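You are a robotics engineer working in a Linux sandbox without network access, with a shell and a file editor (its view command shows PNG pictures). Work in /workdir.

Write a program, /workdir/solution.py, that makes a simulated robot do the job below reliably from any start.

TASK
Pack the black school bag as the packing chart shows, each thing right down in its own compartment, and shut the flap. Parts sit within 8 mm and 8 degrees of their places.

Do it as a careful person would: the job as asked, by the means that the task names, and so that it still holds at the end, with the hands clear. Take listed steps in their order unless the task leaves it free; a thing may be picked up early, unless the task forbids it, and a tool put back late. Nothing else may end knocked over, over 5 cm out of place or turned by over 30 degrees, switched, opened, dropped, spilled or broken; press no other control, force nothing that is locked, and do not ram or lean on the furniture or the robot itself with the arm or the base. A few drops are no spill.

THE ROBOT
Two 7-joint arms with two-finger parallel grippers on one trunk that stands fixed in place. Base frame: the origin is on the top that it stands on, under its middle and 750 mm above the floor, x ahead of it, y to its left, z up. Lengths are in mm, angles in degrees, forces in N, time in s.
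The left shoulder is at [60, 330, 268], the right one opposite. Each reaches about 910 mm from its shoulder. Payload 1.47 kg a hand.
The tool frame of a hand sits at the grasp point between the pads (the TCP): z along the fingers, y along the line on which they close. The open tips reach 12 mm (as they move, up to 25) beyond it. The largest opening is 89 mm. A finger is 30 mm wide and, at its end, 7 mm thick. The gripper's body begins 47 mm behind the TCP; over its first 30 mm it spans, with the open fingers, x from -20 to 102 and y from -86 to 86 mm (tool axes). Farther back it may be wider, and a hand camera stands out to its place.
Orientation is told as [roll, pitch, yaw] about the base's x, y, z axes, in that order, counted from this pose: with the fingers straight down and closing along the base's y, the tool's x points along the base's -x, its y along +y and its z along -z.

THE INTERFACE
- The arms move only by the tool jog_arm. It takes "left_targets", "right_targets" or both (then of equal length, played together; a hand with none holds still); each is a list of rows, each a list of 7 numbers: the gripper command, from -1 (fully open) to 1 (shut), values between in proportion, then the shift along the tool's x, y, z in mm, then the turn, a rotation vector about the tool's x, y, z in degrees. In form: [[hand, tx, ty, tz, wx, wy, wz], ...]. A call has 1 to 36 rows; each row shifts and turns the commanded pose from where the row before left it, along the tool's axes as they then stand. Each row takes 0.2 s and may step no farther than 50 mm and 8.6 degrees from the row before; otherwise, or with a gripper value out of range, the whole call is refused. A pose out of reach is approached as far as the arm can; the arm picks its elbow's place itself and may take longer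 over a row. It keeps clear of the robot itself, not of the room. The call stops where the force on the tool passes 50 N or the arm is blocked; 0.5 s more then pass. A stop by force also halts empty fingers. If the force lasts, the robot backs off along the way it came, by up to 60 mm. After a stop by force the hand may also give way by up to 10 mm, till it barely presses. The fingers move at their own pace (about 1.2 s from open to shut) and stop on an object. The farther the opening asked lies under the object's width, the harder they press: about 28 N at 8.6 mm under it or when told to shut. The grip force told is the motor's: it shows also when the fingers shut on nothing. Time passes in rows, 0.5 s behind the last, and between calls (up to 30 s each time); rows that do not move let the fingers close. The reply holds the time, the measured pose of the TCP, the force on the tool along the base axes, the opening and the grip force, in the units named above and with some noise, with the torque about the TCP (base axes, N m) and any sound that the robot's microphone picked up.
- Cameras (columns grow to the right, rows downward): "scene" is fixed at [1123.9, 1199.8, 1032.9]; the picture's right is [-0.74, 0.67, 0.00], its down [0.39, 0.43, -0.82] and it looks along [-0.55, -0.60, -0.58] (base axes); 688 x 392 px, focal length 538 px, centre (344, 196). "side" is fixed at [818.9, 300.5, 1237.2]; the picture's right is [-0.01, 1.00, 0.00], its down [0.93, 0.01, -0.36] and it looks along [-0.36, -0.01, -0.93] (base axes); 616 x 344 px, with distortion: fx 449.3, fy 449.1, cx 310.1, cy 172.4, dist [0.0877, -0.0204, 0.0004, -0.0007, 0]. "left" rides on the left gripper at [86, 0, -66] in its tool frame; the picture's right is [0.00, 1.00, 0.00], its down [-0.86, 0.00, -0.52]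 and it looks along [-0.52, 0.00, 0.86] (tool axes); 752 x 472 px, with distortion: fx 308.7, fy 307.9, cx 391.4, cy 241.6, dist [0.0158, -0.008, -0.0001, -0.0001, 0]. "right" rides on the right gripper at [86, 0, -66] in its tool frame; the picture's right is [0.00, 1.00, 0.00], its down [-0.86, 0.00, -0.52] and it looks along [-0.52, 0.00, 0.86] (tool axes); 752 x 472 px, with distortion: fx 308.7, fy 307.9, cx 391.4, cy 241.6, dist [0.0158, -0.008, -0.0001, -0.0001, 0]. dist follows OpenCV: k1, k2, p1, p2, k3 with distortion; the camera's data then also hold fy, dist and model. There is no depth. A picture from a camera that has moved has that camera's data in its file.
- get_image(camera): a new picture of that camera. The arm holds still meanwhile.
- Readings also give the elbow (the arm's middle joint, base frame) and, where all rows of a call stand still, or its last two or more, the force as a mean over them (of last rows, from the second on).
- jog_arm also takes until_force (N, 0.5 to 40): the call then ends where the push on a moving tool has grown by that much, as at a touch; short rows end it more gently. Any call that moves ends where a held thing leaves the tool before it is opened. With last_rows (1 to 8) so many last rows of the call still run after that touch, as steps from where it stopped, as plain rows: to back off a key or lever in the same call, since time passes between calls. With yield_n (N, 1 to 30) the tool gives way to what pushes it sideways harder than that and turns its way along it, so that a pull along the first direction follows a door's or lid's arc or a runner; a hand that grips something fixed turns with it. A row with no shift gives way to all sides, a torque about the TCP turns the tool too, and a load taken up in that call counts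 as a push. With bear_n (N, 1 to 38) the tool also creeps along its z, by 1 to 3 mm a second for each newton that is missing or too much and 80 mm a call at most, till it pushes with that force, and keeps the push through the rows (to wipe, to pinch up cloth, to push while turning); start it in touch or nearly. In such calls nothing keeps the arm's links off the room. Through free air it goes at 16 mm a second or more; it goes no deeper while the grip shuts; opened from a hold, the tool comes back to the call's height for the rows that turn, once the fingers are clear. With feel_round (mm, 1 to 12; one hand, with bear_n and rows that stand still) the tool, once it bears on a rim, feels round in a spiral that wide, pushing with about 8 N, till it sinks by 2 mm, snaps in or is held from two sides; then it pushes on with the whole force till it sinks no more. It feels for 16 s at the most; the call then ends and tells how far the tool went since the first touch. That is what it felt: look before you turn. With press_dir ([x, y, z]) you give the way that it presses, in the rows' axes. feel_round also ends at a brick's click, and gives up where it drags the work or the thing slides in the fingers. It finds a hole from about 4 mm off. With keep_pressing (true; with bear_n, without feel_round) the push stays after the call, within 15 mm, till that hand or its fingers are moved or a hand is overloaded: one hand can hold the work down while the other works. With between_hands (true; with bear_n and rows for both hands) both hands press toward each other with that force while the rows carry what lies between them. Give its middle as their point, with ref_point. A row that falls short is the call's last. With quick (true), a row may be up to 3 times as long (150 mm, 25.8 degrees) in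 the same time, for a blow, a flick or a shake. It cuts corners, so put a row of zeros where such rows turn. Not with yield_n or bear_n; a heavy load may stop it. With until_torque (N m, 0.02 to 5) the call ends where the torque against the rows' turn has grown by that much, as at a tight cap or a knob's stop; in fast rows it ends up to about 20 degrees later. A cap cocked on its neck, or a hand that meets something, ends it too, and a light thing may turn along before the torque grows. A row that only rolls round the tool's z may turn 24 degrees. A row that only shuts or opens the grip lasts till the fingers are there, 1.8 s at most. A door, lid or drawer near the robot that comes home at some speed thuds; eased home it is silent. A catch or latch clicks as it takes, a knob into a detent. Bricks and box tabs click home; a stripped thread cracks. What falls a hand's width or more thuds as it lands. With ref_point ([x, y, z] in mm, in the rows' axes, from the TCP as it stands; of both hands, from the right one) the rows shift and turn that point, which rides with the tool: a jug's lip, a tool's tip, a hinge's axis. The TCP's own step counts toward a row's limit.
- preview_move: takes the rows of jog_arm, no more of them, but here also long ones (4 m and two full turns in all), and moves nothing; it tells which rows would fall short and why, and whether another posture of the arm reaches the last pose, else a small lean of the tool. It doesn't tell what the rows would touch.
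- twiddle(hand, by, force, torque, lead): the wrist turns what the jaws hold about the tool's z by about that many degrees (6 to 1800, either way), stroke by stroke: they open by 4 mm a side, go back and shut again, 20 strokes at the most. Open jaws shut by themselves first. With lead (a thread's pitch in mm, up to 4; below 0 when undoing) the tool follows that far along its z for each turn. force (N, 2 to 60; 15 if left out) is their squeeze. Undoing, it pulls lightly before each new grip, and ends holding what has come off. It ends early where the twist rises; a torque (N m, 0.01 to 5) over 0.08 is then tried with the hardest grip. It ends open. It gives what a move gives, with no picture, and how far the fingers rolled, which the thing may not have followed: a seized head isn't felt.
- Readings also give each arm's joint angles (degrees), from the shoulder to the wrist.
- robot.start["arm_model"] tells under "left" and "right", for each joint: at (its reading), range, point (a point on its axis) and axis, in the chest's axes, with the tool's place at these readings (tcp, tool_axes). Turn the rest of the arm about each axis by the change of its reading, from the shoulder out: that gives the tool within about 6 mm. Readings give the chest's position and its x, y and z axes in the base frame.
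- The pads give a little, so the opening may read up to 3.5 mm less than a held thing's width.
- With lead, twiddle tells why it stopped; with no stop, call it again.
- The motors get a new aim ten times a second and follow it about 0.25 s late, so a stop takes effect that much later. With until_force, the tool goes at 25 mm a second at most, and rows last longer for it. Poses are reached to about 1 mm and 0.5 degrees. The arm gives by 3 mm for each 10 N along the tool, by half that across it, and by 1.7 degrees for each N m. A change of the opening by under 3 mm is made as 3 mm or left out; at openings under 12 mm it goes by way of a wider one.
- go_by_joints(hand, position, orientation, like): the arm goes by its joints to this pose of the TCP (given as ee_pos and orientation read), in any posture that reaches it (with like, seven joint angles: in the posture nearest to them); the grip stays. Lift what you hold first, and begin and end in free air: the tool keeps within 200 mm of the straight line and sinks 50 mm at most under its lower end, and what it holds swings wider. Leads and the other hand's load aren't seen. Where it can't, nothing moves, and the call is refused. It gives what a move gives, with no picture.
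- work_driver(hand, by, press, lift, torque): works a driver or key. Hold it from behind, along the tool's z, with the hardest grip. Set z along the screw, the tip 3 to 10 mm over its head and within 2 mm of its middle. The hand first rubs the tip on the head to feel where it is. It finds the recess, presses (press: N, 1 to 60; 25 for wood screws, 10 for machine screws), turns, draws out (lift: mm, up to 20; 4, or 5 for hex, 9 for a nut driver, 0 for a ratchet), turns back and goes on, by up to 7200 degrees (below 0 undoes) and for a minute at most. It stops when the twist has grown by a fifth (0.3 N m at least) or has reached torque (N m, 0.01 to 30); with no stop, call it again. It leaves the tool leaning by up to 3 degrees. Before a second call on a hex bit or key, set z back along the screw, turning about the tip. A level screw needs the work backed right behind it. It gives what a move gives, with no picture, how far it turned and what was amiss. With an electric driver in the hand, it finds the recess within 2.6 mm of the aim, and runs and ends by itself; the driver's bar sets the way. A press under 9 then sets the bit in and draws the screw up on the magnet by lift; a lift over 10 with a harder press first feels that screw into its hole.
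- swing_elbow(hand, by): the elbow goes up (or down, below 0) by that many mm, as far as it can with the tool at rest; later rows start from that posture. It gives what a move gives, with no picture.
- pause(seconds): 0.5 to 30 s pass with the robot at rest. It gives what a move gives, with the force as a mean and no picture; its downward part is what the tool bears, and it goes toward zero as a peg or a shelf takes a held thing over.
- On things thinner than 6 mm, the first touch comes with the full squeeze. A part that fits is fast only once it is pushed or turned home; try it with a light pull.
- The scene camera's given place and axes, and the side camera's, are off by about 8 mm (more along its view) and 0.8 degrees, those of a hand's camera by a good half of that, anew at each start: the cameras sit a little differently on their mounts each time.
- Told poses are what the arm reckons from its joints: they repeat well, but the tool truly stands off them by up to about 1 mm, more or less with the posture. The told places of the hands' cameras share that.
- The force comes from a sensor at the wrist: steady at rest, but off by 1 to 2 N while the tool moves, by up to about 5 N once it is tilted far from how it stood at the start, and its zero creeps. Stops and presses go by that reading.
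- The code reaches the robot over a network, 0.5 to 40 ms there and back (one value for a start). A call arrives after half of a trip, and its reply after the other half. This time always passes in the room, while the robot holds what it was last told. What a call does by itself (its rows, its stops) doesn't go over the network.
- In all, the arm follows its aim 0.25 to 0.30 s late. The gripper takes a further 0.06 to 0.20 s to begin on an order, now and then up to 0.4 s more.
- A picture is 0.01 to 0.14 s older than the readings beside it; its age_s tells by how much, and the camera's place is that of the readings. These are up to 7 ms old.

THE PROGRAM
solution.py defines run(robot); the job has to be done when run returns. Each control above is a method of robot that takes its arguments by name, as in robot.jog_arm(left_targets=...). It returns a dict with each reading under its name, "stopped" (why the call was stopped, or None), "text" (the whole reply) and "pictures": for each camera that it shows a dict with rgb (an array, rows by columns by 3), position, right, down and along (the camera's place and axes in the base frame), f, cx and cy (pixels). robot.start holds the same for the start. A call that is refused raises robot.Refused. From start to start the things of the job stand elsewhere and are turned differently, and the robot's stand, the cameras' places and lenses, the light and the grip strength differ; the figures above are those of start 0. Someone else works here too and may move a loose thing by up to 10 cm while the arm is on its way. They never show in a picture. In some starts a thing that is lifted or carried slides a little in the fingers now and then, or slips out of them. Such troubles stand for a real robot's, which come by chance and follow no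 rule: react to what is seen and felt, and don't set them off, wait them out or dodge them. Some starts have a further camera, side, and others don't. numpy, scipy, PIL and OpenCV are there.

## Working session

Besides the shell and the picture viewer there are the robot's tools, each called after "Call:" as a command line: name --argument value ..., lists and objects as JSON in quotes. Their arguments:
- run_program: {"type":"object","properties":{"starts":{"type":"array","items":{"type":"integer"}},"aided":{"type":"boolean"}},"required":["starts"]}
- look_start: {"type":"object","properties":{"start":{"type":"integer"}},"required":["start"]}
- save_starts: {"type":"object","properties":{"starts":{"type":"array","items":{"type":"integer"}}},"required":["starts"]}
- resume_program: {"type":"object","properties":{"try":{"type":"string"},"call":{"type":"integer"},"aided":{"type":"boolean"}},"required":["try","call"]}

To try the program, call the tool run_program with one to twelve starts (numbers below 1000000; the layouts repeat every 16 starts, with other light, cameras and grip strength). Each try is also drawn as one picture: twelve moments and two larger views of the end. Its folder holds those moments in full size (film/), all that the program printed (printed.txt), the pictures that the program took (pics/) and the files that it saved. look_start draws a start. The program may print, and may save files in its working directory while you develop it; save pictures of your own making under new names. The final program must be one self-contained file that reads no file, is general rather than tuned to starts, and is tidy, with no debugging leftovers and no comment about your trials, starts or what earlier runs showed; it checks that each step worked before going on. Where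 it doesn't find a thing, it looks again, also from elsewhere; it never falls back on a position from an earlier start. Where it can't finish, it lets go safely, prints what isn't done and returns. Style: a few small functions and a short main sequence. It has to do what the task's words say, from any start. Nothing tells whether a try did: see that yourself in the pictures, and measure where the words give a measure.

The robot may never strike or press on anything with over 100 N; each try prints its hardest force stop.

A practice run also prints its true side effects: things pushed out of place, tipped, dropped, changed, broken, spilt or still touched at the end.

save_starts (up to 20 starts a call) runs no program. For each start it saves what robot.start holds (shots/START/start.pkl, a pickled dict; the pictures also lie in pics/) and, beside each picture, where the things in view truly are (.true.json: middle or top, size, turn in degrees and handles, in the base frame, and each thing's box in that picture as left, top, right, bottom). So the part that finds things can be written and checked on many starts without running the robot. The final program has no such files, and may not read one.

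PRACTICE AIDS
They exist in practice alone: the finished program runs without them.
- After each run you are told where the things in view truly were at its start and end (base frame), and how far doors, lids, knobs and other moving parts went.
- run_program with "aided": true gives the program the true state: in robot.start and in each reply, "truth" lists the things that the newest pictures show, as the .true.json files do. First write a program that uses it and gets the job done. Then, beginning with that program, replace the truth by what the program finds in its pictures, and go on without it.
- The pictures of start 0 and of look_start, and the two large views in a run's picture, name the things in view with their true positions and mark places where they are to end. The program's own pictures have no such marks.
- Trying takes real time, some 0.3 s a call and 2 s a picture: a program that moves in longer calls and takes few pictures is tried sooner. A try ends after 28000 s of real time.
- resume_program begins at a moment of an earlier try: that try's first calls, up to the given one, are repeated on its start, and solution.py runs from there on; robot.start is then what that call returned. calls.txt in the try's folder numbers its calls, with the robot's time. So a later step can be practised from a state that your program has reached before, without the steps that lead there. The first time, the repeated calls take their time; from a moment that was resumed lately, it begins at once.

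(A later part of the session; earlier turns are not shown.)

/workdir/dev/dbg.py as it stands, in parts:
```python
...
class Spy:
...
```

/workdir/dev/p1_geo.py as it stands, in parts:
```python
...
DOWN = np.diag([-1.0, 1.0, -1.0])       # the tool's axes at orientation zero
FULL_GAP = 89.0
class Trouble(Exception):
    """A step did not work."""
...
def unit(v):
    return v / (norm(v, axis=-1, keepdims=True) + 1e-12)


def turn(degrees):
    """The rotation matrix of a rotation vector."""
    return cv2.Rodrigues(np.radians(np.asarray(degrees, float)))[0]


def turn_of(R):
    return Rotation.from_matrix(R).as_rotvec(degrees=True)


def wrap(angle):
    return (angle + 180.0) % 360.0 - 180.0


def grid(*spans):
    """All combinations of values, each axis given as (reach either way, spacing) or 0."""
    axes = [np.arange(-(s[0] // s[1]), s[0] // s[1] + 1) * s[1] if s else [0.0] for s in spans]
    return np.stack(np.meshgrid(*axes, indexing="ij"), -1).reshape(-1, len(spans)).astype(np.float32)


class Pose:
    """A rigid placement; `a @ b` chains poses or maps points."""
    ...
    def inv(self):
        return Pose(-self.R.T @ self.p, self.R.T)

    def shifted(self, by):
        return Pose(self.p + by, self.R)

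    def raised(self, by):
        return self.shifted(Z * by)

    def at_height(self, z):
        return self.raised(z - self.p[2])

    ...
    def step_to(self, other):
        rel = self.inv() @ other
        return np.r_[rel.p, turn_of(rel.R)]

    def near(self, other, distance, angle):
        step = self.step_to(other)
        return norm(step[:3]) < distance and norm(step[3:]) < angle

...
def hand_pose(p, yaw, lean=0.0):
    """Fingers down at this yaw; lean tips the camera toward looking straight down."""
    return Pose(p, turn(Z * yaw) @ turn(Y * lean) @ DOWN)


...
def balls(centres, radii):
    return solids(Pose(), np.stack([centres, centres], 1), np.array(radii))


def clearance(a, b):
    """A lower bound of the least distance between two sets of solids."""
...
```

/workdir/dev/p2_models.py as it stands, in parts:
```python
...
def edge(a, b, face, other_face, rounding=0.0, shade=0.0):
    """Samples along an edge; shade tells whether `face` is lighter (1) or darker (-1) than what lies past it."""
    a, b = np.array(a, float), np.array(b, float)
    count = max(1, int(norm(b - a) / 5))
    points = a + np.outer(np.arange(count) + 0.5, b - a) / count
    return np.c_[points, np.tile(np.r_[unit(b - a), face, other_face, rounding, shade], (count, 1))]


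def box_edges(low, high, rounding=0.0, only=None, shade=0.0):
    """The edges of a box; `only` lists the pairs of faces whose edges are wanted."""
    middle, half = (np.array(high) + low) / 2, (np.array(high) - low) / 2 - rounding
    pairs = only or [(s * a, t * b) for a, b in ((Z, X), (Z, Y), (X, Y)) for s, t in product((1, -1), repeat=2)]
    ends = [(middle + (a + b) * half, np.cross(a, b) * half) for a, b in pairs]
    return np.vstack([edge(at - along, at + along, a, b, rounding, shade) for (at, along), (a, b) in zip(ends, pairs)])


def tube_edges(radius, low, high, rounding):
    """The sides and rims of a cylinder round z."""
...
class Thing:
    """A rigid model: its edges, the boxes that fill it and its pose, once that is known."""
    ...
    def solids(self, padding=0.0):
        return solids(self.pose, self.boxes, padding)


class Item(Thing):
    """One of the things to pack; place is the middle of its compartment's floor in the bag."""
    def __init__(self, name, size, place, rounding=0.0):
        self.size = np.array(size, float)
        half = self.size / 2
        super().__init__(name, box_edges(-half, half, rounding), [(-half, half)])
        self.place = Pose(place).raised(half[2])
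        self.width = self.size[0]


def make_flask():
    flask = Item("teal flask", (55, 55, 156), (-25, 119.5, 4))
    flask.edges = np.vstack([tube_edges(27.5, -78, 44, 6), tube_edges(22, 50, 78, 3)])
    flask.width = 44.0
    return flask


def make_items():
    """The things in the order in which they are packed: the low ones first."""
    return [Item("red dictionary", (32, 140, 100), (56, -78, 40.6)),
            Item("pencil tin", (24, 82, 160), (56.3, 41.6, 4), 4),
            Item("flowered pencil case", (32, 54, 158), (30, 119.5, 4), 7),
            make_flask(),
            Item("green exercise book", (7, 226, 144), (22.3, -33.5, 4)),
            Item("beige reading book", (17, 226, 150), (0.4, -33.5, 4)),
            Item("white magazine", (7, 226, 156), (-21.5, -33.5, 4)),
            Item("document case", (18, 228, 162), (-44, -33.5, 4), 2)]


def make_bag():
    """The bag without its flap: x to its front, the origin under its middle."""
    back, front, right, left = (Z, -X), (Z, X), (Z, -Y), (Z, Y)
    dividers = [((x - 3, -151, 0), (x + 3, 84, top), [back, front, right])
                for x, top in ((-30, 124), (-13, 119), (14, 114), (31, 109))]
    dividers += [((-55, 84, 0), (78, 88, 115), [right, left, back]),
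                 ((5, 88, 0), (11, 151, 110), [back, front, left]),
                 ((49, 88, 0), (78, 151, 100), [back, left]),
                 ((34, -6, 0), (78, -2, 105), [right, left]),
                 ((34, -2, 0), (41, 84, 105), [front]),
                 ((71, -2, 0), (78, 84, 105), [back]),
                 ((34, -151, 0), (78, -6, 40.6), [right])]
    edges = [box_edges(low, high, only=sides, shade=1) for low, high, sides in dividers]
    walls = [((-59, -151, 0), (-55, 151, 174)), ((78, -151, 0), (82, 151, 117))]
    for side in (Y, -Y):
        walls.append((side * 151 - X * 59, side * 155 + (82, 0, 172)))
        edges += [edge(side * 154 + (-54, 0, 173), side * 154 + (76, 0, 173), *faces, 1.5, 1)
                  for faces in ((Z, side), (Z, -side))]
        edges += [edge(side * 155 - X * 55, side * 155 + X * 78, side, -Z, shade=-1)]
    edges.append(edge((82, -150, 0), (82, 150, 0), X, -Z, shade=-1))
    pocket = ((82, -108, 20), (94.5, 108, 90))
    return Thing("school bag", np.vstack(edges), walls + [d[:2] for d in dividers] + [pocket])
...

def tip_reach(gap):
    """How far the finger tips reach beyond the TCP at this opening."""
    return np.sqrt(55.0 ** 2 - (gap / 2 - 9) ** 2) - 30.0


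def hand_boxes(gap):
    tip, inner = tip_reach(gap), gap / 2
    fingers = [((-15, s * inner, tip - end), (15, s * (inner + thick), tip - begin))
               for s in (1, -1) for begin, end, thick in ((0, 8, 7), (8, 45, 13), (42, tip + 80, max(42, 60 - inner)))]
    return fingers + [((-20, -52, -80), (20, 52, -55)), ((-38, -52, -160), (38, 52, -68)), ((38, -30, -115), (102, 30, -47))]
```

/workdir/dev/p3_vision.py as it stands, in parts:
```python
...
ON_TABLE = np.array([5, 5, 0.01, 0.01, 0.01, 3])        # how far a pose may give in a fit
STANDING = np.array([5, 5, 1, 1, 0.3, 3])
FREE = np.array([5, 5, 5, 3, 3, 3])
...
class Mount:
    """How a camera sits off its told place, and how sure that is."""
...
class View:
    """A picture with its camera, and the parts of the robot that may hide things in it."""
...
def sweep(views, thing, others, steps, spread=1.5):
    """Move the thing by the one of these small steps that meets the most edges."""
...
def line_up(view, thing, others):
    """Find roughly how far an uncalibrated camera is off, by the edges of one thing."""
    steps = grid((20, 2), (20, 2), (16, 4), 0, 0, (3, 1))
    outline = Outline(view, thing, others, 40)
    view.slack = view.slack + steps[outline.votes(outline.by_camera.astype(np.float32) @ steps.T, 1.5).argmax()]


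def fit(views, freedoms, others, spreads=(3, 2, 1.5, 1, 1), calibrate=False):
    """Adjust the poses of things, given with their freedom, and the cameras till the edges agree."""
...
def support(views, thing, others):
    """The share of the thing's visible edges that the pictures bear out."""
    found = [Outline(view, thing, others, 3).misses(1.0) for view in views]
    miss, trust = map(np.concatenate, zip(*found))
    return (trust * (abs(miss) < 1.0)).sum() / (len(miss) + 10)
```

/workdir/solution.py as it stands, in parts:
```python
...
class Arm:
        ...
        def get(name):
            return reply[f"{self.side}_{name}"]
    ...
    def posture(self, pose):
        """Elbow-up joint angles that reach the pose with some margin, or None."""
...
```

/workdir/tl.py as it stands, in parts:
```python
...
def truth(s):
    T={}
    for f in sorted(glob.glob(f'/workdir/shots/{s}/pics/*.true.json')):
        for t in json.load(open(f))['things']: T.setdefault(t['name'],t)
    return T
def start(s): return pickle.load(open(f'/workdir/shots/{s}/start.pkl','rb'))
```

View /workdir/v/a.png

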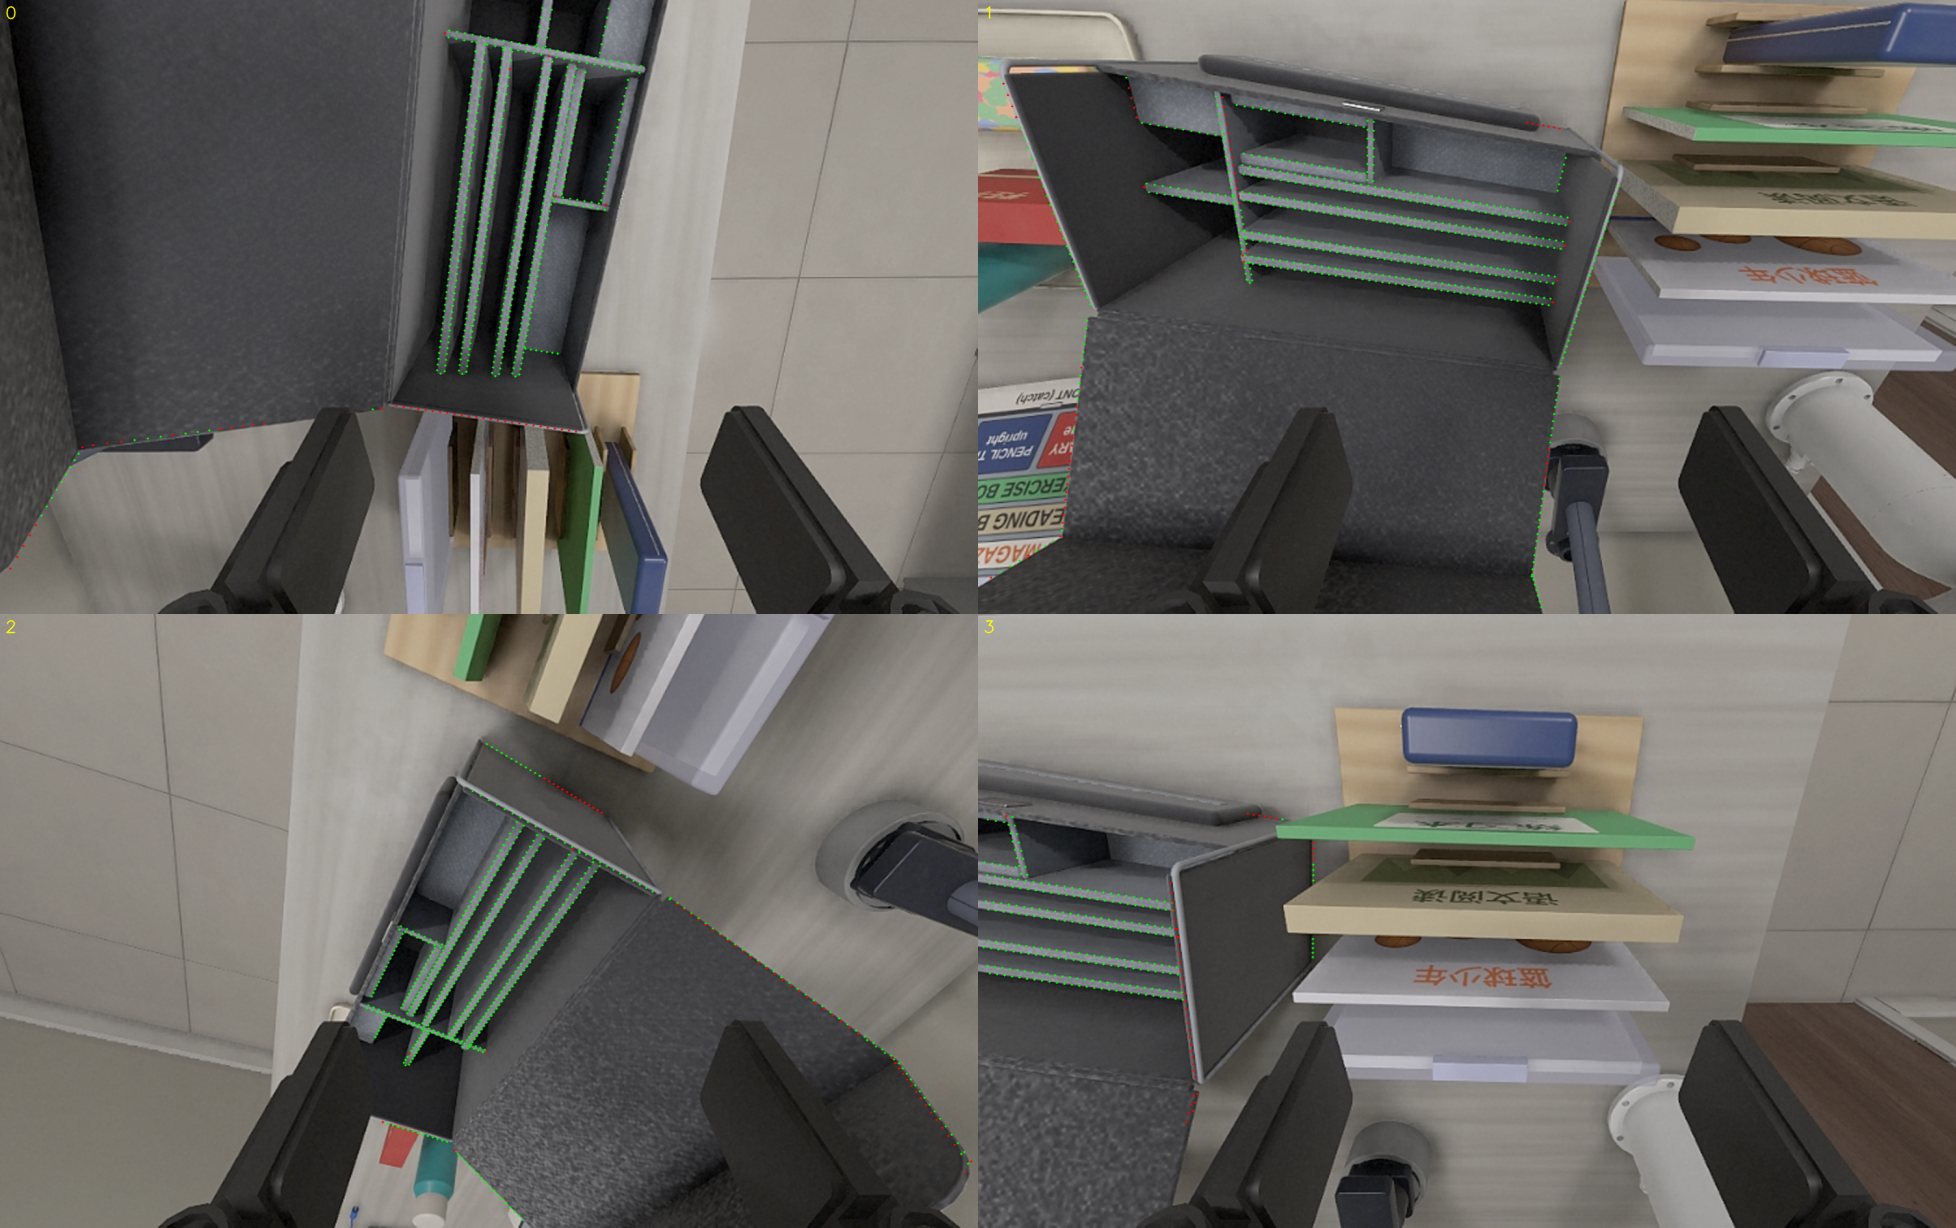

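```bash
cd /workdir; python - <<'E'
s=open('dev/p2_models.py').read()
a=s.index("def make_flask"); b=s.index("def tip_reach")
s=s[:a]+'''def make_flask():
    flask = Item("teal flask", (55, 55, 156), (-25, 119.3, 4))
    flask.edges = np.vstack([tube_edges(27.5, -78, 44, 6), tube_edges(22, 50, 78, 3)])
    flask.width, flask.round = 44.0, True
    return flask


def make_items():
    """The things in the order in which they are packed: the low ones first."""
    return [Item("red dictionary", (32, 140, 100), (56, -78, 40.6)),
            Item("flowered pencil case", (32, 54, 158), (30, 119.3, 4), 7),
            make_flask(),
            Item("pencil tin", (24, 82, 160), (56.3, 41.3, 4), 4),
            Item("green exercise book", (7, 226, 144), (22.5, -32.8, 4)),
            Item("beige reading book", (17, 226, 150), (0.5, -32.8, 4)),
            Item("white magazine", (7, 226, 156), (-21.5, -32.8, 4)),
            Item("document case", (18, 228, 162), (-44, -32.8, 4), 2)]


def make_bag():
    """The bag without its flap: x to its front, the origin under its middle."""
    back, front, right, left = (Z, -X), (Z, X), (Z, -Y), (Z, Y)
    dividers = [((x - 3.1, -150, 0), (x + 3.1, 84.5, top), [back, front, right])
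                for x, top in ((-30, 124), (-13, 119), (14, 114), (31, 109))]
    dividers += [((-55, 84.5, 0), (78, 88.7, 115), [right, left]),
                 ((4.9, 88.7, 0), (11.1, 150, 110), [back, front, left]),
                 ((49, 88.7, 0), (78, 150, 100), [back, left]),
                 ((34, -6, 0), (78, -1.8, 105), [right, left]),
                 ((34, -1.8, 0), (41.4, 84.5, 105), [front]),
                 ((71.2, -1.8, 0), (78, 84.5, 105), [back]),
                 ((34, -150, 0), (78, -6, 40.6), [right])]
    edges = [box_edges(low, high, only=sides, shade=1) for low, high, sides in dividers]
    walls = [((-59, -150, 0), (-55, 150, 174)), ((78, -150, 0), (82, 150, 117))]
    for side in (Y, -Y):
        walls.append((side * 150 - X * 59, side * 154 + (82, 0, 172)))
        edges += [edge(side * 154 + (-54, 0, 173), side * 154 + (76, 0, 173), *faces, 1.5, 1)
                  for faces in ((Z, -side), (-side, -Z))]
        edges += [edge(side * 154 - X * 55, side * 154 + X * 78, side, -Z, shade=-1)]
    pocket = ((82, -115, 20), (94.5, 115, 90))
    return Thing("school bag", np.vstack(edges), walls + [d[:2] for d in dividers] + [pocket])


class Flap(Thing):
    """The bag's flap, the origin on its hinge; shut, it runs along x and its lip hangs down in front."""

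    def __init__(self, bag):
        panel, lip = ((0, -155, -1.5), (147, 155, 1.5)), ((143.5, -155, -80), (147, 155, 0))
        edges = [box_edges(*panel, only=list(product((Z, -Z), (Y, -Y))), shade=-1),
                 box_edges(*lip, only=list(product((X, -X), (Y, -Y))), shade=-1)]
        self.name, self.edges, self.boxes = "flap", np.vstack(edges), np.array([panel, lip])
        self.bag, self.angle = bag, 150.0

    @property
    def pose(self):
        return self.bag.pose and self.bag.pose @ Pose((-59, 0, 177), turn(-Y * self.angle))


'''+s[b:]
s=s.replace("        self.width = self.size[0]\n","        self.width, self.round = self.size[0], False\n")
s+='''
# The desk top, the wall, the post between the arms and the corner where the chart stands.
ROOM = np.vstack([solids(Pose(), [((-240, -400, -40), (560, 1400, 0)), ((-300, -1000, 0), (-240, 1400, 1200))]),
                  solids(Pose((30, 10, 0), turn(-14 * Y)), ((-45, -45, 0), (45, 45, 900))),
                  solids(Pose((225, 400, 0), turn(-28 * Y)), ((-150, 0, 0), (0, 500, 322)))])

'''
open('dev/p2_models.py','w').write(s)
E
cat > dev/p4_arm.py <<'E'

# ---------------------------------------------------------------- the arms

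CAMERA = Pose((86, 0, -66), turn(Y * -31.0) @ turn(Z * 90.0))      # in the tool's frame


def viewpoint(target, azimuth, elevation, distance):
    """The hand pose whose camera sees the target from that side, clear of the fingers."""
    eye = target + distance * turn(Z * azimuth) @ turn(-Y * elevation) @ X
    hand = hand_pose((0, 0, 0), azimuth + 180, elevation - 70)
    return hand.shifted(eye - hand @ CAMERA.p)


class Arm:
    """One arm: its readings, a model of its joints, and its moves."""

    def __init__(self, robot, side):
        self.robot, self.side, self.mount = robot, side, Mount()
        model = robot.start["arm_model"][side]
        chest = Pose(robot.start["chest position"], np.array(robot.start["chest axes"]).T)
        self.q0, self.limits = np.array(model["at"]), np.array(model["range"]) + (5, -5)
        self.limits[3] = 25, 166
        self.points, self.axes = chest @ model["point"], unit(np.array(model["axis"]) @ chest.R.T)
        self.sense = np.sign(self.axes[0, 2])
        self.read(robot.start)
        self.tool0 = self.aim = self.pose
        self.command = -1.0

    def read(self, reply):
        position, angles, self.q, self.gap, self.squeeze = (
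            np.array(reply[f"{self.side}_{name}"]) for name in ("ee_pos", "orientation", "joint angles", "finger_gap", "finger_force"))
        self.pose = Pose(position, Rotation.from_euler("xyz", angles, degrees=True).as_matrix() @ DOWN)
        self.reply = reply

    def chain(self, q):
        """The tool's pose and the joints' points and axes at these joint angles."""
        turns = Rotation.from_rotvec(self.axes * (q - self.q0)[:, None], degrees=True).as_matrix()
        R, p, points, axes = np.eye(3), np.zeros(3), [], []
        for point, axis, rotation in zip(self.points, self.axes, turns):
            points.append(R @ point + p)
            axes.append(R @ axis)
            R = R @ rotation
            p = points[-1] - R @ point
        return Pose(p, R) @ self.tool0, np.array(points), np.array(axes)

    def links(self, q):
        """Balls that fill the arm from its shoulder to its wrist."""
        _, points, axes = self.chain(q)
        shoulder, elbow, wrist, flange = points[[0, 3, 4, 6]]
        bulge, up = self.sense * axes[1:3]
        centres = [shoulder + b * bulge + u * up for b, u in ((75, 0), (75, 45), (60, 90), (20, 120), (0, 165), (0, 215), (0, 260))]
        centres += [elbow + side * axes[3] for side in (-60, 0, 60)] + list(np.linspace(elbow, wrist, 7)[1:])
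        centres += [wrist + side * axes[5] for side in (-45, 45)] + list(np.linspace(wrist, flange, 3)[1:])
        return balls(centres, 48.0)

    def hand(self):
        return solids(self.pose, hand_boxes(self.gap))

    def solve(self, q, pose, rounds, free=np.ones(7)):
        """Joint angles near q that reach the pose, changed by least squares as the arm itself does; else None."""
        for _ in range(rounds):
            tool, points, axes = self.chain(q)
            miss = np.r_[pose.p - tool.p, 4 * np.degrees(cv2.Rodrigues(pose.R @ tool.R.T)[0][:, 0])]
            if norm(miss) < 1:
                return q
            J = np.r_[np.radians(np.cross(axes, tool.p - points).T), 4 * axes.T] * free
            step = J.T @ np.linalg.solve(J @ J.T + 0.02 * np.eye(6), miss)
            q = np.clip(q + step * min(1, 25 / abs(step).max()), *self.limits.T)
        return None

    def bearing(self, p):
        return np.degrees(np.arctan2(*(p - self.points[0])[1::-1]))

    def split(self, pose):
        """An orientation as a lean off the vertical and a wrist roll that is 0 in the middle of its range."""
        axis = np.cross(-Z, pose.R[:, 2])
        lean = unit(axis) * np.degrees(np.arctan2(norm(axis), -pose.R[2, 2]))
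        return lean, wrap(Pose(R=turn(-lean) @ pose.R).yaw - self.bearing(pose.p) - 180)

    def postures(self, pose):
        """Elbow-up postures that reach the pose, for a range of angles of the first joint."""
        straight = self.sense * self.bearing(pose.p - 247 * pose.R[:, 2])
        for twist in (0, 25, -25, 50, 75, -50, 100):
            first = np.array([straight + twist, -10, -twist, 110, 0, 80, -self.sense * self.split(pose)[1]])
            q = self.solve(first, pose, 25, np.arange(7) > 0)
            if q is not None:
                yield q

    def path(self, start, goals, step=35.0, spin=7.0):
        """Poses along straight lines through the goals, the wrist rolling the way that its range allows."""
        poses = []
        for a, b in zip([start, *goals], goals):
            (lean_a, roll_a), (lean_b, roll_b) = self.split(a), self.split(b)
            if a.near(b, np.inf, 30):
                roll_b = roll_a + wrap(roll_b - roll_a)
            begin, end = np.r_[a.p, lean_a, roll_a + self.bearing(a.p)], np.r_[b.p, lean_b, roll_b + self.bearing(b.p)]
            count = int(max(norm((end - begin)[:3]) / step, norm((end - begin)[3:]) / spin)) + 1
            poses += [Pose(v[:3], turn(v[3:6]) @ turn(Z * (v[6] + 180)) @ DOWN) for v in np.linspace(begin, end, count + 1)[1:]]
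        return poses

    def room_along(self, q, poses, obstacles):
        """The least room that the links have on the way through these poses; negative if it is out of reach."""
        room = 60.0
        for pose in poses:
            q = self.solve(q, pose, 6)
            if q is None or room < 0:
                return -100.0
            room = min(room, clearance(self.links(q), obstacles), 5 + 2 * abs(q[:, None] - self.limits).min())
        return room

    def room_swinging(self, q, obstacles):
        """The least room that the arm and the open hand have on the way by the joints to q."""
        between = np.linspace(self.q, q, 2 + int(abs(q - self.q).max() / 10))[1:]
        return min(clearance(np.vstack([self.links(b), solids(self.chain(b)[0], hand_boxes(FULL_GAP))]), obstacles) for b in between)

    def rows(self, poses):
        return [[self.command] + a.step_to(b).tolist() for a, b in zip([self.aim] + poses, poses)]

    def settle(self, reply, goal):
        self.read(reply)
        reached = not reply["stopped"] and self.pose.near(goal, 6, 3)
        self.aim = goal if reached else self.pose
        return reached

    def move(self, *goals, step=35.0, spin=7.0, **options):
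        """Go straight through the goals; tells whether the last one was reached."""
        poses = self.path(self.aim, goals, step, spin)
        for i in range(0, len(poses), 36):
            part = poses[i:i + 36]
            if not self.settle(self.robot.jog_arm(**{f"{self.side}_targets": self.rows(part)}, **options), part[-1]):
                return False
        return True

    def feel(self, goal, step=5.0, force=5.0):
        """Go slowly to the goal; tells whether it was reached without a touch."""
        return self.move(goal, step=step, spin=2.0, until_force=force)

    def swing(self, pose, q):
        """Go by the joints, through free air, to this pose and posture."""
        angles = Rotation.from_matrix(pose.R @ DOWN).as_euler("xyz", degrees=True)
        try:
            reply = self.robot.go_by_joints(hand=self.side, position=pose.p.tolist(), orientation=angles.tolist(), like=q.tolist())
        except self.robot.Refused:
            return False
        return self.settle(reply, pose)

    def open_to(self, gap):
        self.command = float(np.clip(1 - 2 * gap / FULL_GAP, -1, 1))
        self.read(self.robot.jog_arm(**{f"{self.side}_targets": [[self.command, 0, 0, 0, 0, 0, 0]]}))

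E
cat > dev/p5_job.py <<'E'

# ---------------------------------------------------------------- the job

CARRY_HEIGHT = 200.0        # of the bottom of a carried thing
GRIP_DEPTH = 20.0
HELD = np.array([0.5, 5, 5, 3, 0.3, 0.3])
UNMOVED = np.array([1, 1, 0.01, 0.01, 0.01, 0.3])


class Scene:
    """The arms and what is known of the things on the desk."""

    def __init__(self, robot):
        self.robot = robot
        self.left, self.right = Arm(robot, "left"), Arm(robot, "right")
        self.bag, self.items = make_bag(), make_items()
        self.flap = Flap(self.bag)
        self.things = [self.bag, self.flap] + self.items

    def other(self, arm):
        return self.right if arm is self.left else self.left

    def obstacles(self, arm, but=None):
        other = self.other(arm)
        known = [thing.solids() for thing in self.things if thing.pose and thing is not but]
        return np.vstack([ROOM, other.links(other.q), other.hand(), *known])

    def picture(self, arm):
        other = self.other(arm)
        blockers = np.vstack([solids(arm.pose, hand_boxes(arm.gap)[:-1], 2.0), other.hand(), other.links(other.q)])
        return View(self.robot.get_image(camera=arm.side)["pictures"][arm.side], arm.mount, blockers)

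    def enter(self, arm, routes, but=None):
        """Swing to the start of the first route (poses and a tag) that leaves ample room, or else the most."""
        obstacles, options = self.obstacles(arm, but), []
        for route in routes:
            poses = arm.path(route[0][0], route[0], 50, 12)
            for q in arm.postures(poses[0]):
                room = arm.room_along(q, poses, obstacles)
                if room > 0:
                    options.append((min(room, arm.room_swinging(q, self.obstacles(arm))), q, route))
            if any(option[0] > 25 for option in options):
                break
        for room, q, route in sorted(options, key=lambda option: -min(option[0], 35))[:3]:
            LOG('enter', arm.side, round(room), q.round(), len(options))
            if room > 3 and arm.swing(route[0][0], q):
                return route
        raise Trouble(f"the {arm.side} arm finds no free way")

    def look(self, arm, target, azimuth, elevation, distance):
        """A picture of the target from about that side."""
        changes = product((0, 40), (0, 12), (0, 15, -15, 35, -35))
        self.enter(arm, [([viewpoint(target, azimuth + a, elevation + e, distance + d)], None) for d, e, a in changes])
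        return self.picture(arm)

    def watch(self, arm):
        """Put this hand where it sees the bag's mouth and leaves it free for the other."""
        return self.look(arm, self.bag.pose @ (10, 0, 170), self.bag.pose.yaw - 52 * arm.sense, 35, 350)


def survey(scene):
    """Find the bag, and calibrate both hand cameras on it."""
    bag = scene.bag
    GUESS(scene, scene.things)
    for arm in (scene.left, scene.right):
        arm.move(arm.aim.at_height(max(400, arm.aim.p[2])))
    views = []
    for arm, sides in ((scene.left, ((-90, 82), (0, 70), (90, 75))), (scene.right, ((-90, 70), (-20, 78), (90, 88)))):
        for azimuth, elevation in sides:
            views.append(scene.look(arm, bag.pose @ (20, -30 * arm.sense, 120), bag.pose.yaw + azimuth, elevation, 290))
            line_up(views[-1], bag, scene.things)
        scene.watch(arm)
    fit(views, {bag: ON_TABLE}, scene.things, calibrate=True)
    LOG('bag', SHOW(bag), [round(support([v], bag, scene.things), 2) for v in views], scene.left.mount.step, scene.right.mount.step)


def grips(item):
    """Tool poses, in the frame of an upright thing, that hold it by its top."""
    tips = Z * (item.size[2] / 2 - GRIP_DEPTH)
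    for lean, yaw in product((0, 14, -14, 27, -27), (0, 180, 90, -90) if item.round else (-90, 90)):
        yield hand_pose(tips, yaw, lean) @ Pose(-Z * tip_reach(item.width))


def aloft(item, pose):
    return pose.at_height(CARRY_HEIGHT + item.size[2] / 2)


def release_height(scene, arm, item, grip):
    """How far over its place the thing has to be let go, for the fingers to stay clear."""
    hand = scene.bag.pose @ item.place @ grip
    obstacles = scene.obstacles(arm, item)
    return next((h for h in range(0, 90) if clearance(solids(hand.raised(h), hand_boxes(item.width + 7)), obstacles) > 2.5), 90)


def measure(scene, views, item):
    sweep(views, item, scene.things, grid((10, 1.5), (10, 1.5), 0, 0, 0, (4, 1)))
    fit(views, {item: STANDING}, scene.things)
    score = support(views[-1:], item, scene.things)
    LOG('measure', item.name, SHOW(item), round(score, 2))
    return score


def pick(scene, arm, item):
    """Take the thing by its top and lift it; gives the tool's pose in its frame."""
    def routes():
        place = scene.bag.pose @ item.place
        for grip in grips(item):
            yield [item.pose.raised(110) @ grip, item.pose @ grip, aloft(item, item.pose) @ grip, aloft(item, place) @ grip,
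                   place.raised(release_height(scene, arm, item, grip)) @ grip], grip
    arm.open_to(FULL_GAP)
    front = scene.look(arm, item.pose @ (Z * item.size[2] / 2), item.pose.yaw, 68, 250)
    GUESS(scene, [item])
    measure(scene, [front], item)
    _, grip = scene.enter(arm, routes(), item)
    views = [front, scene.picture(arm)]
    if GUESS(scene, [item]):
        raise Trouble(f"the {item.name} was moved")
    measure(scene, views, item)
    arm.open_to(item.width + 20)
    if not (arm.move((item.pose @ grip).raised(GRIP_DEPTH + 10)) and arm.feel(item.pose @ grip)):
        arm.move(arm.aim.raised(100))
        raise Trouble(f"the fingers met something over the {item.name}")
    arm.open_to(0)
    grip = item.pose.inv() @ arm.pose
    if not holds(arm, item):
        arm.open_to(item.width + 20)
        arm.move(arm.aim.raised(100))
        raise Trouble(f"the fingers missed the {item.name}")
    carry(arm, item, grip, item.pose.raised(60), step=15)
    carry(arm, item, grip, aloft(item, item.pose))
    return grip


def holds(arm, item):
    return abs(arm.gap + 1.5 - item.width) < 4 and arm.gap > 1.5


def carry(arm, item, grip, goal, **options):
    reached = arm.move(goal @ grip, **options)
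    item.pose = arm.pose @ grip.inv()
    if not holds(arm, item):
        arm.open_to(FULL_GAP)
        arm.move(arm.aim.at_height(400))
        raise Trouble(f"the {item.name} slipped out of the fingers")
    return reached


def regard(scene, arm, item, grip):
    """See anew where the bag stands and how the thing hangs in the fingers."""
    views = [scene.picture(scene.other(arm)), scene.picture(arm)]
    item.pose = arm.pose @ grip.inv()
    sweep(views, item, scene.things, grid(0, (24, 2), (20, 2), (15, 1.5), 0, 0))
    fit(views, {item: HELD, scene.bag: UNMOVED}, scene.things)
    LOG('regard', item.name, 'slide', (arm.pose @ grip.inv()).step_to(item.pose), 'off', (scene.bag.pose @ item.place).step_to(item.pose),
        'bag', SHOW(scene.bag), [round(support([v], t, scene.things), 2) for t in (item, scene.bag) for v in views])
    return item.pose.inv() @ arm.pose


def insert(scene, arm, item, grip):
    """Lower the held thing into its compartment and let go."""
    def place():
        return scene.bag.pose @ item.place
    entry = 136 + item.size[2] / 2
    carry(arm, item, grip, aloft(item, place()))
    grip = regard(scene, arm, item, grip)
    carry(arm, item, grip, aloft(item, place()).raised(-10))
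    carry(arm, item, grip, place().at_height(entry), step=5, until_force=5)
    grip = regard(scene, arm, item, grip)
    carry(arm, item, grip, place().at_height(entry - 8), step=3, until_force=5)
    height = release_height(scene, arm, item, grip)
    LOG('release height', height)
    ok = carry(arm, item, grip, place().at_height(entry - 40), step=2.5, until_force=5)
    ok = ok and carry(arm, item, grip, place().raised(height or -2), step=5, until_force=5)
    LOG('inserted', ok, place().step_to(item.pose))
    arm.open_to(item.width + 7)
    arm.move(arm.aim.raised(40), step=10)
    arm.move(arm.aim.at_height(330))
    arm.open_to(FULL_GAP)
    item.pose = place()
    views = [scene.picture(scene.other(arm)), scene.picture(arm)]
    sweep(views, item, scene.things, grid((4, 1), (6, 1), (20, 2), 0, 0, 0))
    fit(views, {item: FREE, scene.bag: UNMOVED}, scene.things)
    LOG('seated', item.name, place().step_to(item.pose), [round(support([v], item, scene.things), 2) for v in views], TRUE(scene, item))


def stand_up(scene, arm, item):
    """Take a lying thing by one end and stand it on the other."""
    def routes():
        for (lean, side, end), yaw in product(product((40, 30, 20), (1, -1), (1, -1)), (0, 180, 45, -45, 90, -90, 135, -135)):
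            lying = item.pose @ Pose(R=turn(X * 90 * (1 - end)))
            up = np.sign(lying.R[2, 0])
            fingers = -np.sin(np.radians(lean)) * Z - np.cos(np.radians(lean)) * up * X
            closing = side * up * Y
            grip = Pose(Z * (item.size[2] / 2 - 26) - up * X * 3, np.array([np.cross(closing, fingers), closing, fingers]).T) @ Pose(-Z * tip_reach(item.size[1]))
            standing = Pose((*item.pose.p[:2], 4 + item.size[2] / 2), turn(Z * yaw))
            poses = [lying.raised(130) @ grip, lying @ grip, lying.raised(150) @ grip, standing.raised(60) @ grip, standing @ grip]
            poses.append(poses[-1] @ Pose(-Z * 60))
            if abs(wrap(yaw)) < 50 and min(clearance(solids(p, hand_boxes(75)), scene.obstacles(arm, item)) for p in arm.path(poses[0], poses)) > 3:
                yield poses, (lying.inv() @ item.pose, grip, standing, (lean, side, end, yaw))
    arm.open_to(FULL_GAP)
    views = [scene.look(arm, item.pose.p, azimuth, 75, 280) for azimuth in (0, 90)]
    GUESS(scene, [item])
    sweep(views, item, scene.things, grid(0, (10, 1.5), (10, 1.5), (4, 1), 0, 0))
    fit(views, {item: FREE}, scene.things)
    LOG('lying', SHOW(item), support(views, item, scene.things))
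    _, (flip, grip, standing, tag) = scene.enter(arm, routes(), item)
    LOG('stand', tag)
    scene.picture(arm)
    if GUESS(scene, [item]):
        raise Trouble(f"the {item.name} was moved")
    item.pose = item.pose @ flip.inv()
    arm.open_to(75)
    if not (arm.move((item.pose @ grip).raised(45)) and arm.feel(item.pose @ grip)):
        arm.move(arm.aim.raised(100))
        raise Trouble(f"the fingers met something over the {item.name}")
    arm.open_to(0)
    item.width = item.size[1]
    try:
        carry(arm, item, grip, item.pose.raised(150), step=20)
        carry(arm, item, grip, standing.raised(60))
        views = [scene.picture(arm)]
        sweep(views, item, scene.things, grid((20, 2), 0, (20, 2), 0, (15, 1.5), 0))
        fit(views, {item: HELD[[1, 0, 2, 4, 3, 5]]}, scene.things)
        LOG('held', (arm.pose @ grip.inv()).step_to(item.pose), support(views, item, scene.things))
        grip = item.pose.inv() @ arm.pose
        carry(arm, item, grip, standing.raised(12))
        carry(arm, item, grip, standing.raised(-8), step=2, until_force=3)
    finally:
        item.width = item.size[0]
    LOG('stood', SHOW(item))
    arm.open_to(75)
    arm.move(arm.aim @ Pose(-Z * 60), step=20)
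    arm.move(arm.aim.raised(100))
    item.pose = standing


def pack(scene, item):
    GUESS(scene, [item])
    arm = scene.left if item.pose.p[1] > scene.bag.pose.p[1] else scene.right
    scene.watch(scene.other(arm))
    if abs(item.pose.R[2, 2]) < 0.9:
        stand_up(scene, arm, item)
    insert(scene, arm, item, pick(scene, arm, item))


def shut_flap(scene):
    """Take the flap's right edge loosely between the fingers and lead it down."""
    arm = scene.right

    def hand(angle, out, yaw, lean):
        hinge = scene.bag.pose @ Pose((-59, 0, 177), turn(-Y * angle))
        return Pose(hinge @ (90, -152 - out, 0), (scene.bag.pose @ hand_pose((0, 0, 0), yaw, lean)).R)

    def routes():
        for yaw, lean in ((90, -45), (-90, 45), (90, -58), (-90, 58)):
            poses = [hand(150, 45, yaw, lean).raised(120), hand(150, 45, yaw, lean)] + [hand(a, 0, yaw, lean) for a in range(150, 24, -25)]
            yield poses + [hand(25, 50, yaw, lean)], (yaw, lean)
    scene.watch(scene.left)
    arm.open_to(FULL_GAP)
    poses, tag = scene.enter(arm, routes(), scene.flap)
    LOG('flap', tag)
    arm.move(poses[1])
    arm.move(*poses[2:-1], step=8, until_force=10)
    arm.move(poses[-1], step=10)
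    arm.move(arm.aim.raised(100))
    scene.picture(scene.left)


def run(robot):
    scene = Scene(Spy(robot))
    survey(scene)
    for item in scene.items:
        for attempt in range(3):
            try:
                pack(scene, item)
                break
            except Trouble as trouble:
                print(trouble)
                scene.picture(scene.left), scene.picture(scene.right), scene.robot.get_image(camera="scene")
    shut_flap(scene)
E
cat >> dev/dbg.py <<'E'
np.set_printoptions(precision=2, suppress=True, linewidth=200)
NAMES={'red dictionary':'red dictionary','pencil tin':'small pencil tin','teal flask':'small teal flask','document case':'frosted document case'}
def tpose(t):
    if 'bag' in t['name']: return Pose([*t['centre'][:2],0],turn(Z*(t['yaw']-90)))
    if t.get('tilt',0)>60: return Pose(t['centre'],turn(Z*(t['yaw']-180))@np.array([[0,0,1],[-1,0,0],[0,-1,0]]).T)
    return Pose(t['centre'],turn(Z*((t['yaw'])%180-90)))
def LOG(*a): print(*a)
def SHOW(t): return f"{t.pose.p} {turn_of(t.pose.R)}"
def TRUE(scene,t):
    x=scene.robot.truth.get(NAMES.get(t.name,t.name)); return x and (x['centre'],x['yaw'],x['tilt'])
def GUESS(scene,things):
    moved=False
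    for t in things:
        x=scene.robot.truth.get(NAMES.get(t.name,t.name))
        if x and t.name!='flap':
            p=tpose(x)
            if t.pose is None or norm(p.p-t.pose.p)>6:
                if t.pose is not None: print('GUESS moved',t.name,SHOW(t),x['centre'],x['yaw'],x['tilt']); moved=True
                t.pose=p
    return moved
E
cat > mk.sh <<'E'
cd /workdir; cat dev/p1_geo.py dev/p2_models.py dev/p3_vision.py dev/p4_arm.py dev/p5_job.py dev/dbg.py > solution.py; python -c "import ast;ast.parse(open('solution.py').read())"
E
sh mk.sh; python - <<'E'
exec(open('/workdir/solution.py').read())
print(CAMERA.R.T)
h=viewpoint(np.array([300,0,100.]),0,70,300); print(h.p,h.yaw,(h@CAMERA).inv()@[300,0,100])
E
```

```text
[[ 0.    1.    0.  ]
 [-0.86  0.   -0.52]
 [-0.52  0.    0.86]]
[316.61   0.   315.91] 180.0 [  0.   -57.24 294.49]
```

Call:
run_program --starts '[0]' --aided true

```text
start 0: the program ran to its end; ended at 348 s after 278 calls; force stops 0; side effects: none; picture: runs/009_start0/film.png
truly, at the start (base frame, mm): school bag middle [340.0, 228.0, 87.0], turned 89.0 degrees; frosted document case middle [277.0, -102.0, 89.0], turned 91.0 degrees; white magazine middle [325.0, -101.0, 86.0], turned 91.0 degrees; beige reading book middle [373.0, -100.0, 83.0], turned 91.0 degrees; green exercise book middle [421.0, -99.0, 80.0], turned 91.0 degrees; red dictionary middle [336.0, 499.0, 54.0], turned 91.0 degrees; small pencil tin middle [469.0, -98.0, 88.0], turned 91.0 degrees; small teal flask middle [270.0, 571.0, 82.0], turned 91.0 degrees; flowered pencil case middle [416.0, 509.0, 20.0], turned -179.0 degrees; school bag flap middle [202.0, 229.0, 240.0], turned to 150.0 degrees (shut 0.0, open 150.0);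 school things tray middle [351.0, 514.0, 6.0], turned 91.0 degrees; book rack middle [373.0, -100.0, 28.0], turned 91.0 degrees
truly, at the end (base frame, mm): school bag middle [341.0, 217.0, 87.0], turned 96.0 degrees; frosted document case middle [301.0, 191.0, 175.0], turned 99.0 degrees; white magazine middle [322.0, 181.0, 84.0], turned 96.0 degrees; beige reading book middle [345.0, 185.0, 81.0], turned 96.0 degrees; green exercise book middle [367.0, 188.0, 78.0], turned 96.0 degrees; red dictionary middle [406.0, 144.0, 90.0], turned 96.0 degrees; small pencil tin middle [469.0, -98.0, 88.0], turned 91.0 degrees; small teal flask middle [304.0, 336.0, 85.0], turned 94.0 degrees; flowered pencil case middle [357.0, 339.0, 85.0], turned -84.0 degrees; school bag flap middle [304.0, 213.0, 276.0], turned to 86.1 degrees (shut 0.0, open 150.0); book rack middle [373.0, -100.0, 28.0], turned 91.0 degrees; school things tray middle [351.0, 514.0, 6.0], turned 91.0 degrees
truly, parts that move: school bag flap turns from 0 (shut) to 150 (open) degrees: 150 at the start, 86.1 to 150 on the way, 86.1 at the end
0.5, -0.5, -2.0] gap 18.1/28.1 q[76, 19, -14, 75, 4, 87, -26] {'stopped': "stopped in row 3 (right hand): the force on the tool changed by as much as was asked; the commanded pose now lies on the row's line, as far along as the tool got"}
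release height 40
  [263] 325.2 jog_arm R [294.2, 183.4, 334.4] [0.0, -0.4, -91.2] F[0.0, -0.3, -2.4] gap 18.1/27.2 q[76, 19, -14, 76, 4, 86, -26] {'stopped': "stopped in row 3 (right hand): the force on the tool changed by as much as was asked; the commanded pose now lies on the row's line, as far along as the tool got"}
inserted False [ -0.03 -14.4  165.25  -0.95  -0.15  -0.09]
  [264] 326.1 jog_arm R [294.3, 183.1, 334.7] [0.3, 0.0, -91.2] F[0.1, -0.3, -0.5] gap 24.3/0.1 q[76, 18, -14, 76, 4, 86, -26] 
  [265] 327.7 jog_arm R [293.7, 182.3, 374.9] [0.3, 0.0, -91.2] F[-0.2, -0.5, -0.4] gap 24.3/0.1 q[75, 20, -13, 67, 4, 93, -26] 
  [266] 328.6 jog_arm R [294.1, 183.4, 330.8] [0.3, 0.0, -91.2] F[-0.1, -0.5, 0.0] gap 24.3/0.1 q[76, 18, -13, 77, 4, 85, -26] 
  [267] 330.4 jog_arm R [294.1, 183.3, 330.1] [0.3, 0.0, -91.2] F[0.0, -0.1, -0.2] gap 88.8/0.0 q[76, 18, -13, 77, 4, 85, -26] 
seated document case [  0.21  -6.09 -12.91   0.05   0.    -0.39] [np.float64(0.41), np.float64(0.42)] ([294.0, 208.0, 175.0], 89.0, 38)
enter left 53 [  8.  11. -30.  84.  24. 117.  33.] 3
  [270] 331.3 go_by_joints L [462.2, 366.4, 365.5] [-0.1, -34.9, -129.0] F[0.0, -0.3, 0.3] gap 88.8/0.0 q[8, 10, -29, 84, 23, 117, 34] 
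  [272] 332.1 jog_arm R [294.1, 183.3, 330.1] [0.3, 0.0, -91.2] F[-0.1, -0.1, -0.2] gap 88.8/0.0 q[76, 18, -13, 77, 4, 85, -26] 
enter right 14 [130. -79. -48. 150. -63.  57.  23.] 7
  [273] 335.0 go_by_joints R [197.6, 34.9, 341.7] [0.3, 45.0, -91.1] F[-0.1, -0.1, -0.1] gap 88.8/0.0 q[126, -75, -47, 151, -60, 53, 20] 
flap (-90, 45)
  [274] 336.4 jog_arm R [197.2, 34.8, 222.0] [0.3, 45.0, -91.2] F[0.1, -0.1, -0.4] gap 88.8/0.1 q[121, -72, -68, 162, -82, 37, 26] 
  [275] 345.0 jog_arm R [324.7, 77.8, 251.6] [-0.8, 45.2, -91.3] F[-1.2, 0.3, 0.4] gap 88.8/1.0 q[133, -73, -75, 140, -72, 41, 7] {'stopped': "stopped in row 27 (right hand): the force on the tool changed by as much as was asked; the commanded pose now lies on the row's line, as far along as the tool got"}
  [276] 347.1 jog_arm R [357.3, 26.1, 215.6] [0.4, 44.8, -91.2] F[0.2, 0.0, -0.3] gap 88.8/0.0 q[123, -78, -80, 144, -73, 42, -2] 
  [277] 348.3 jog_arm R [356.2, 26.1, 316.1] [0.5, 44.7, -91.1] F[-0.2, -0.2, -0.4] gap 88.8/0.1 q[125, -76, -64, 137, -60, 52, -3]
```

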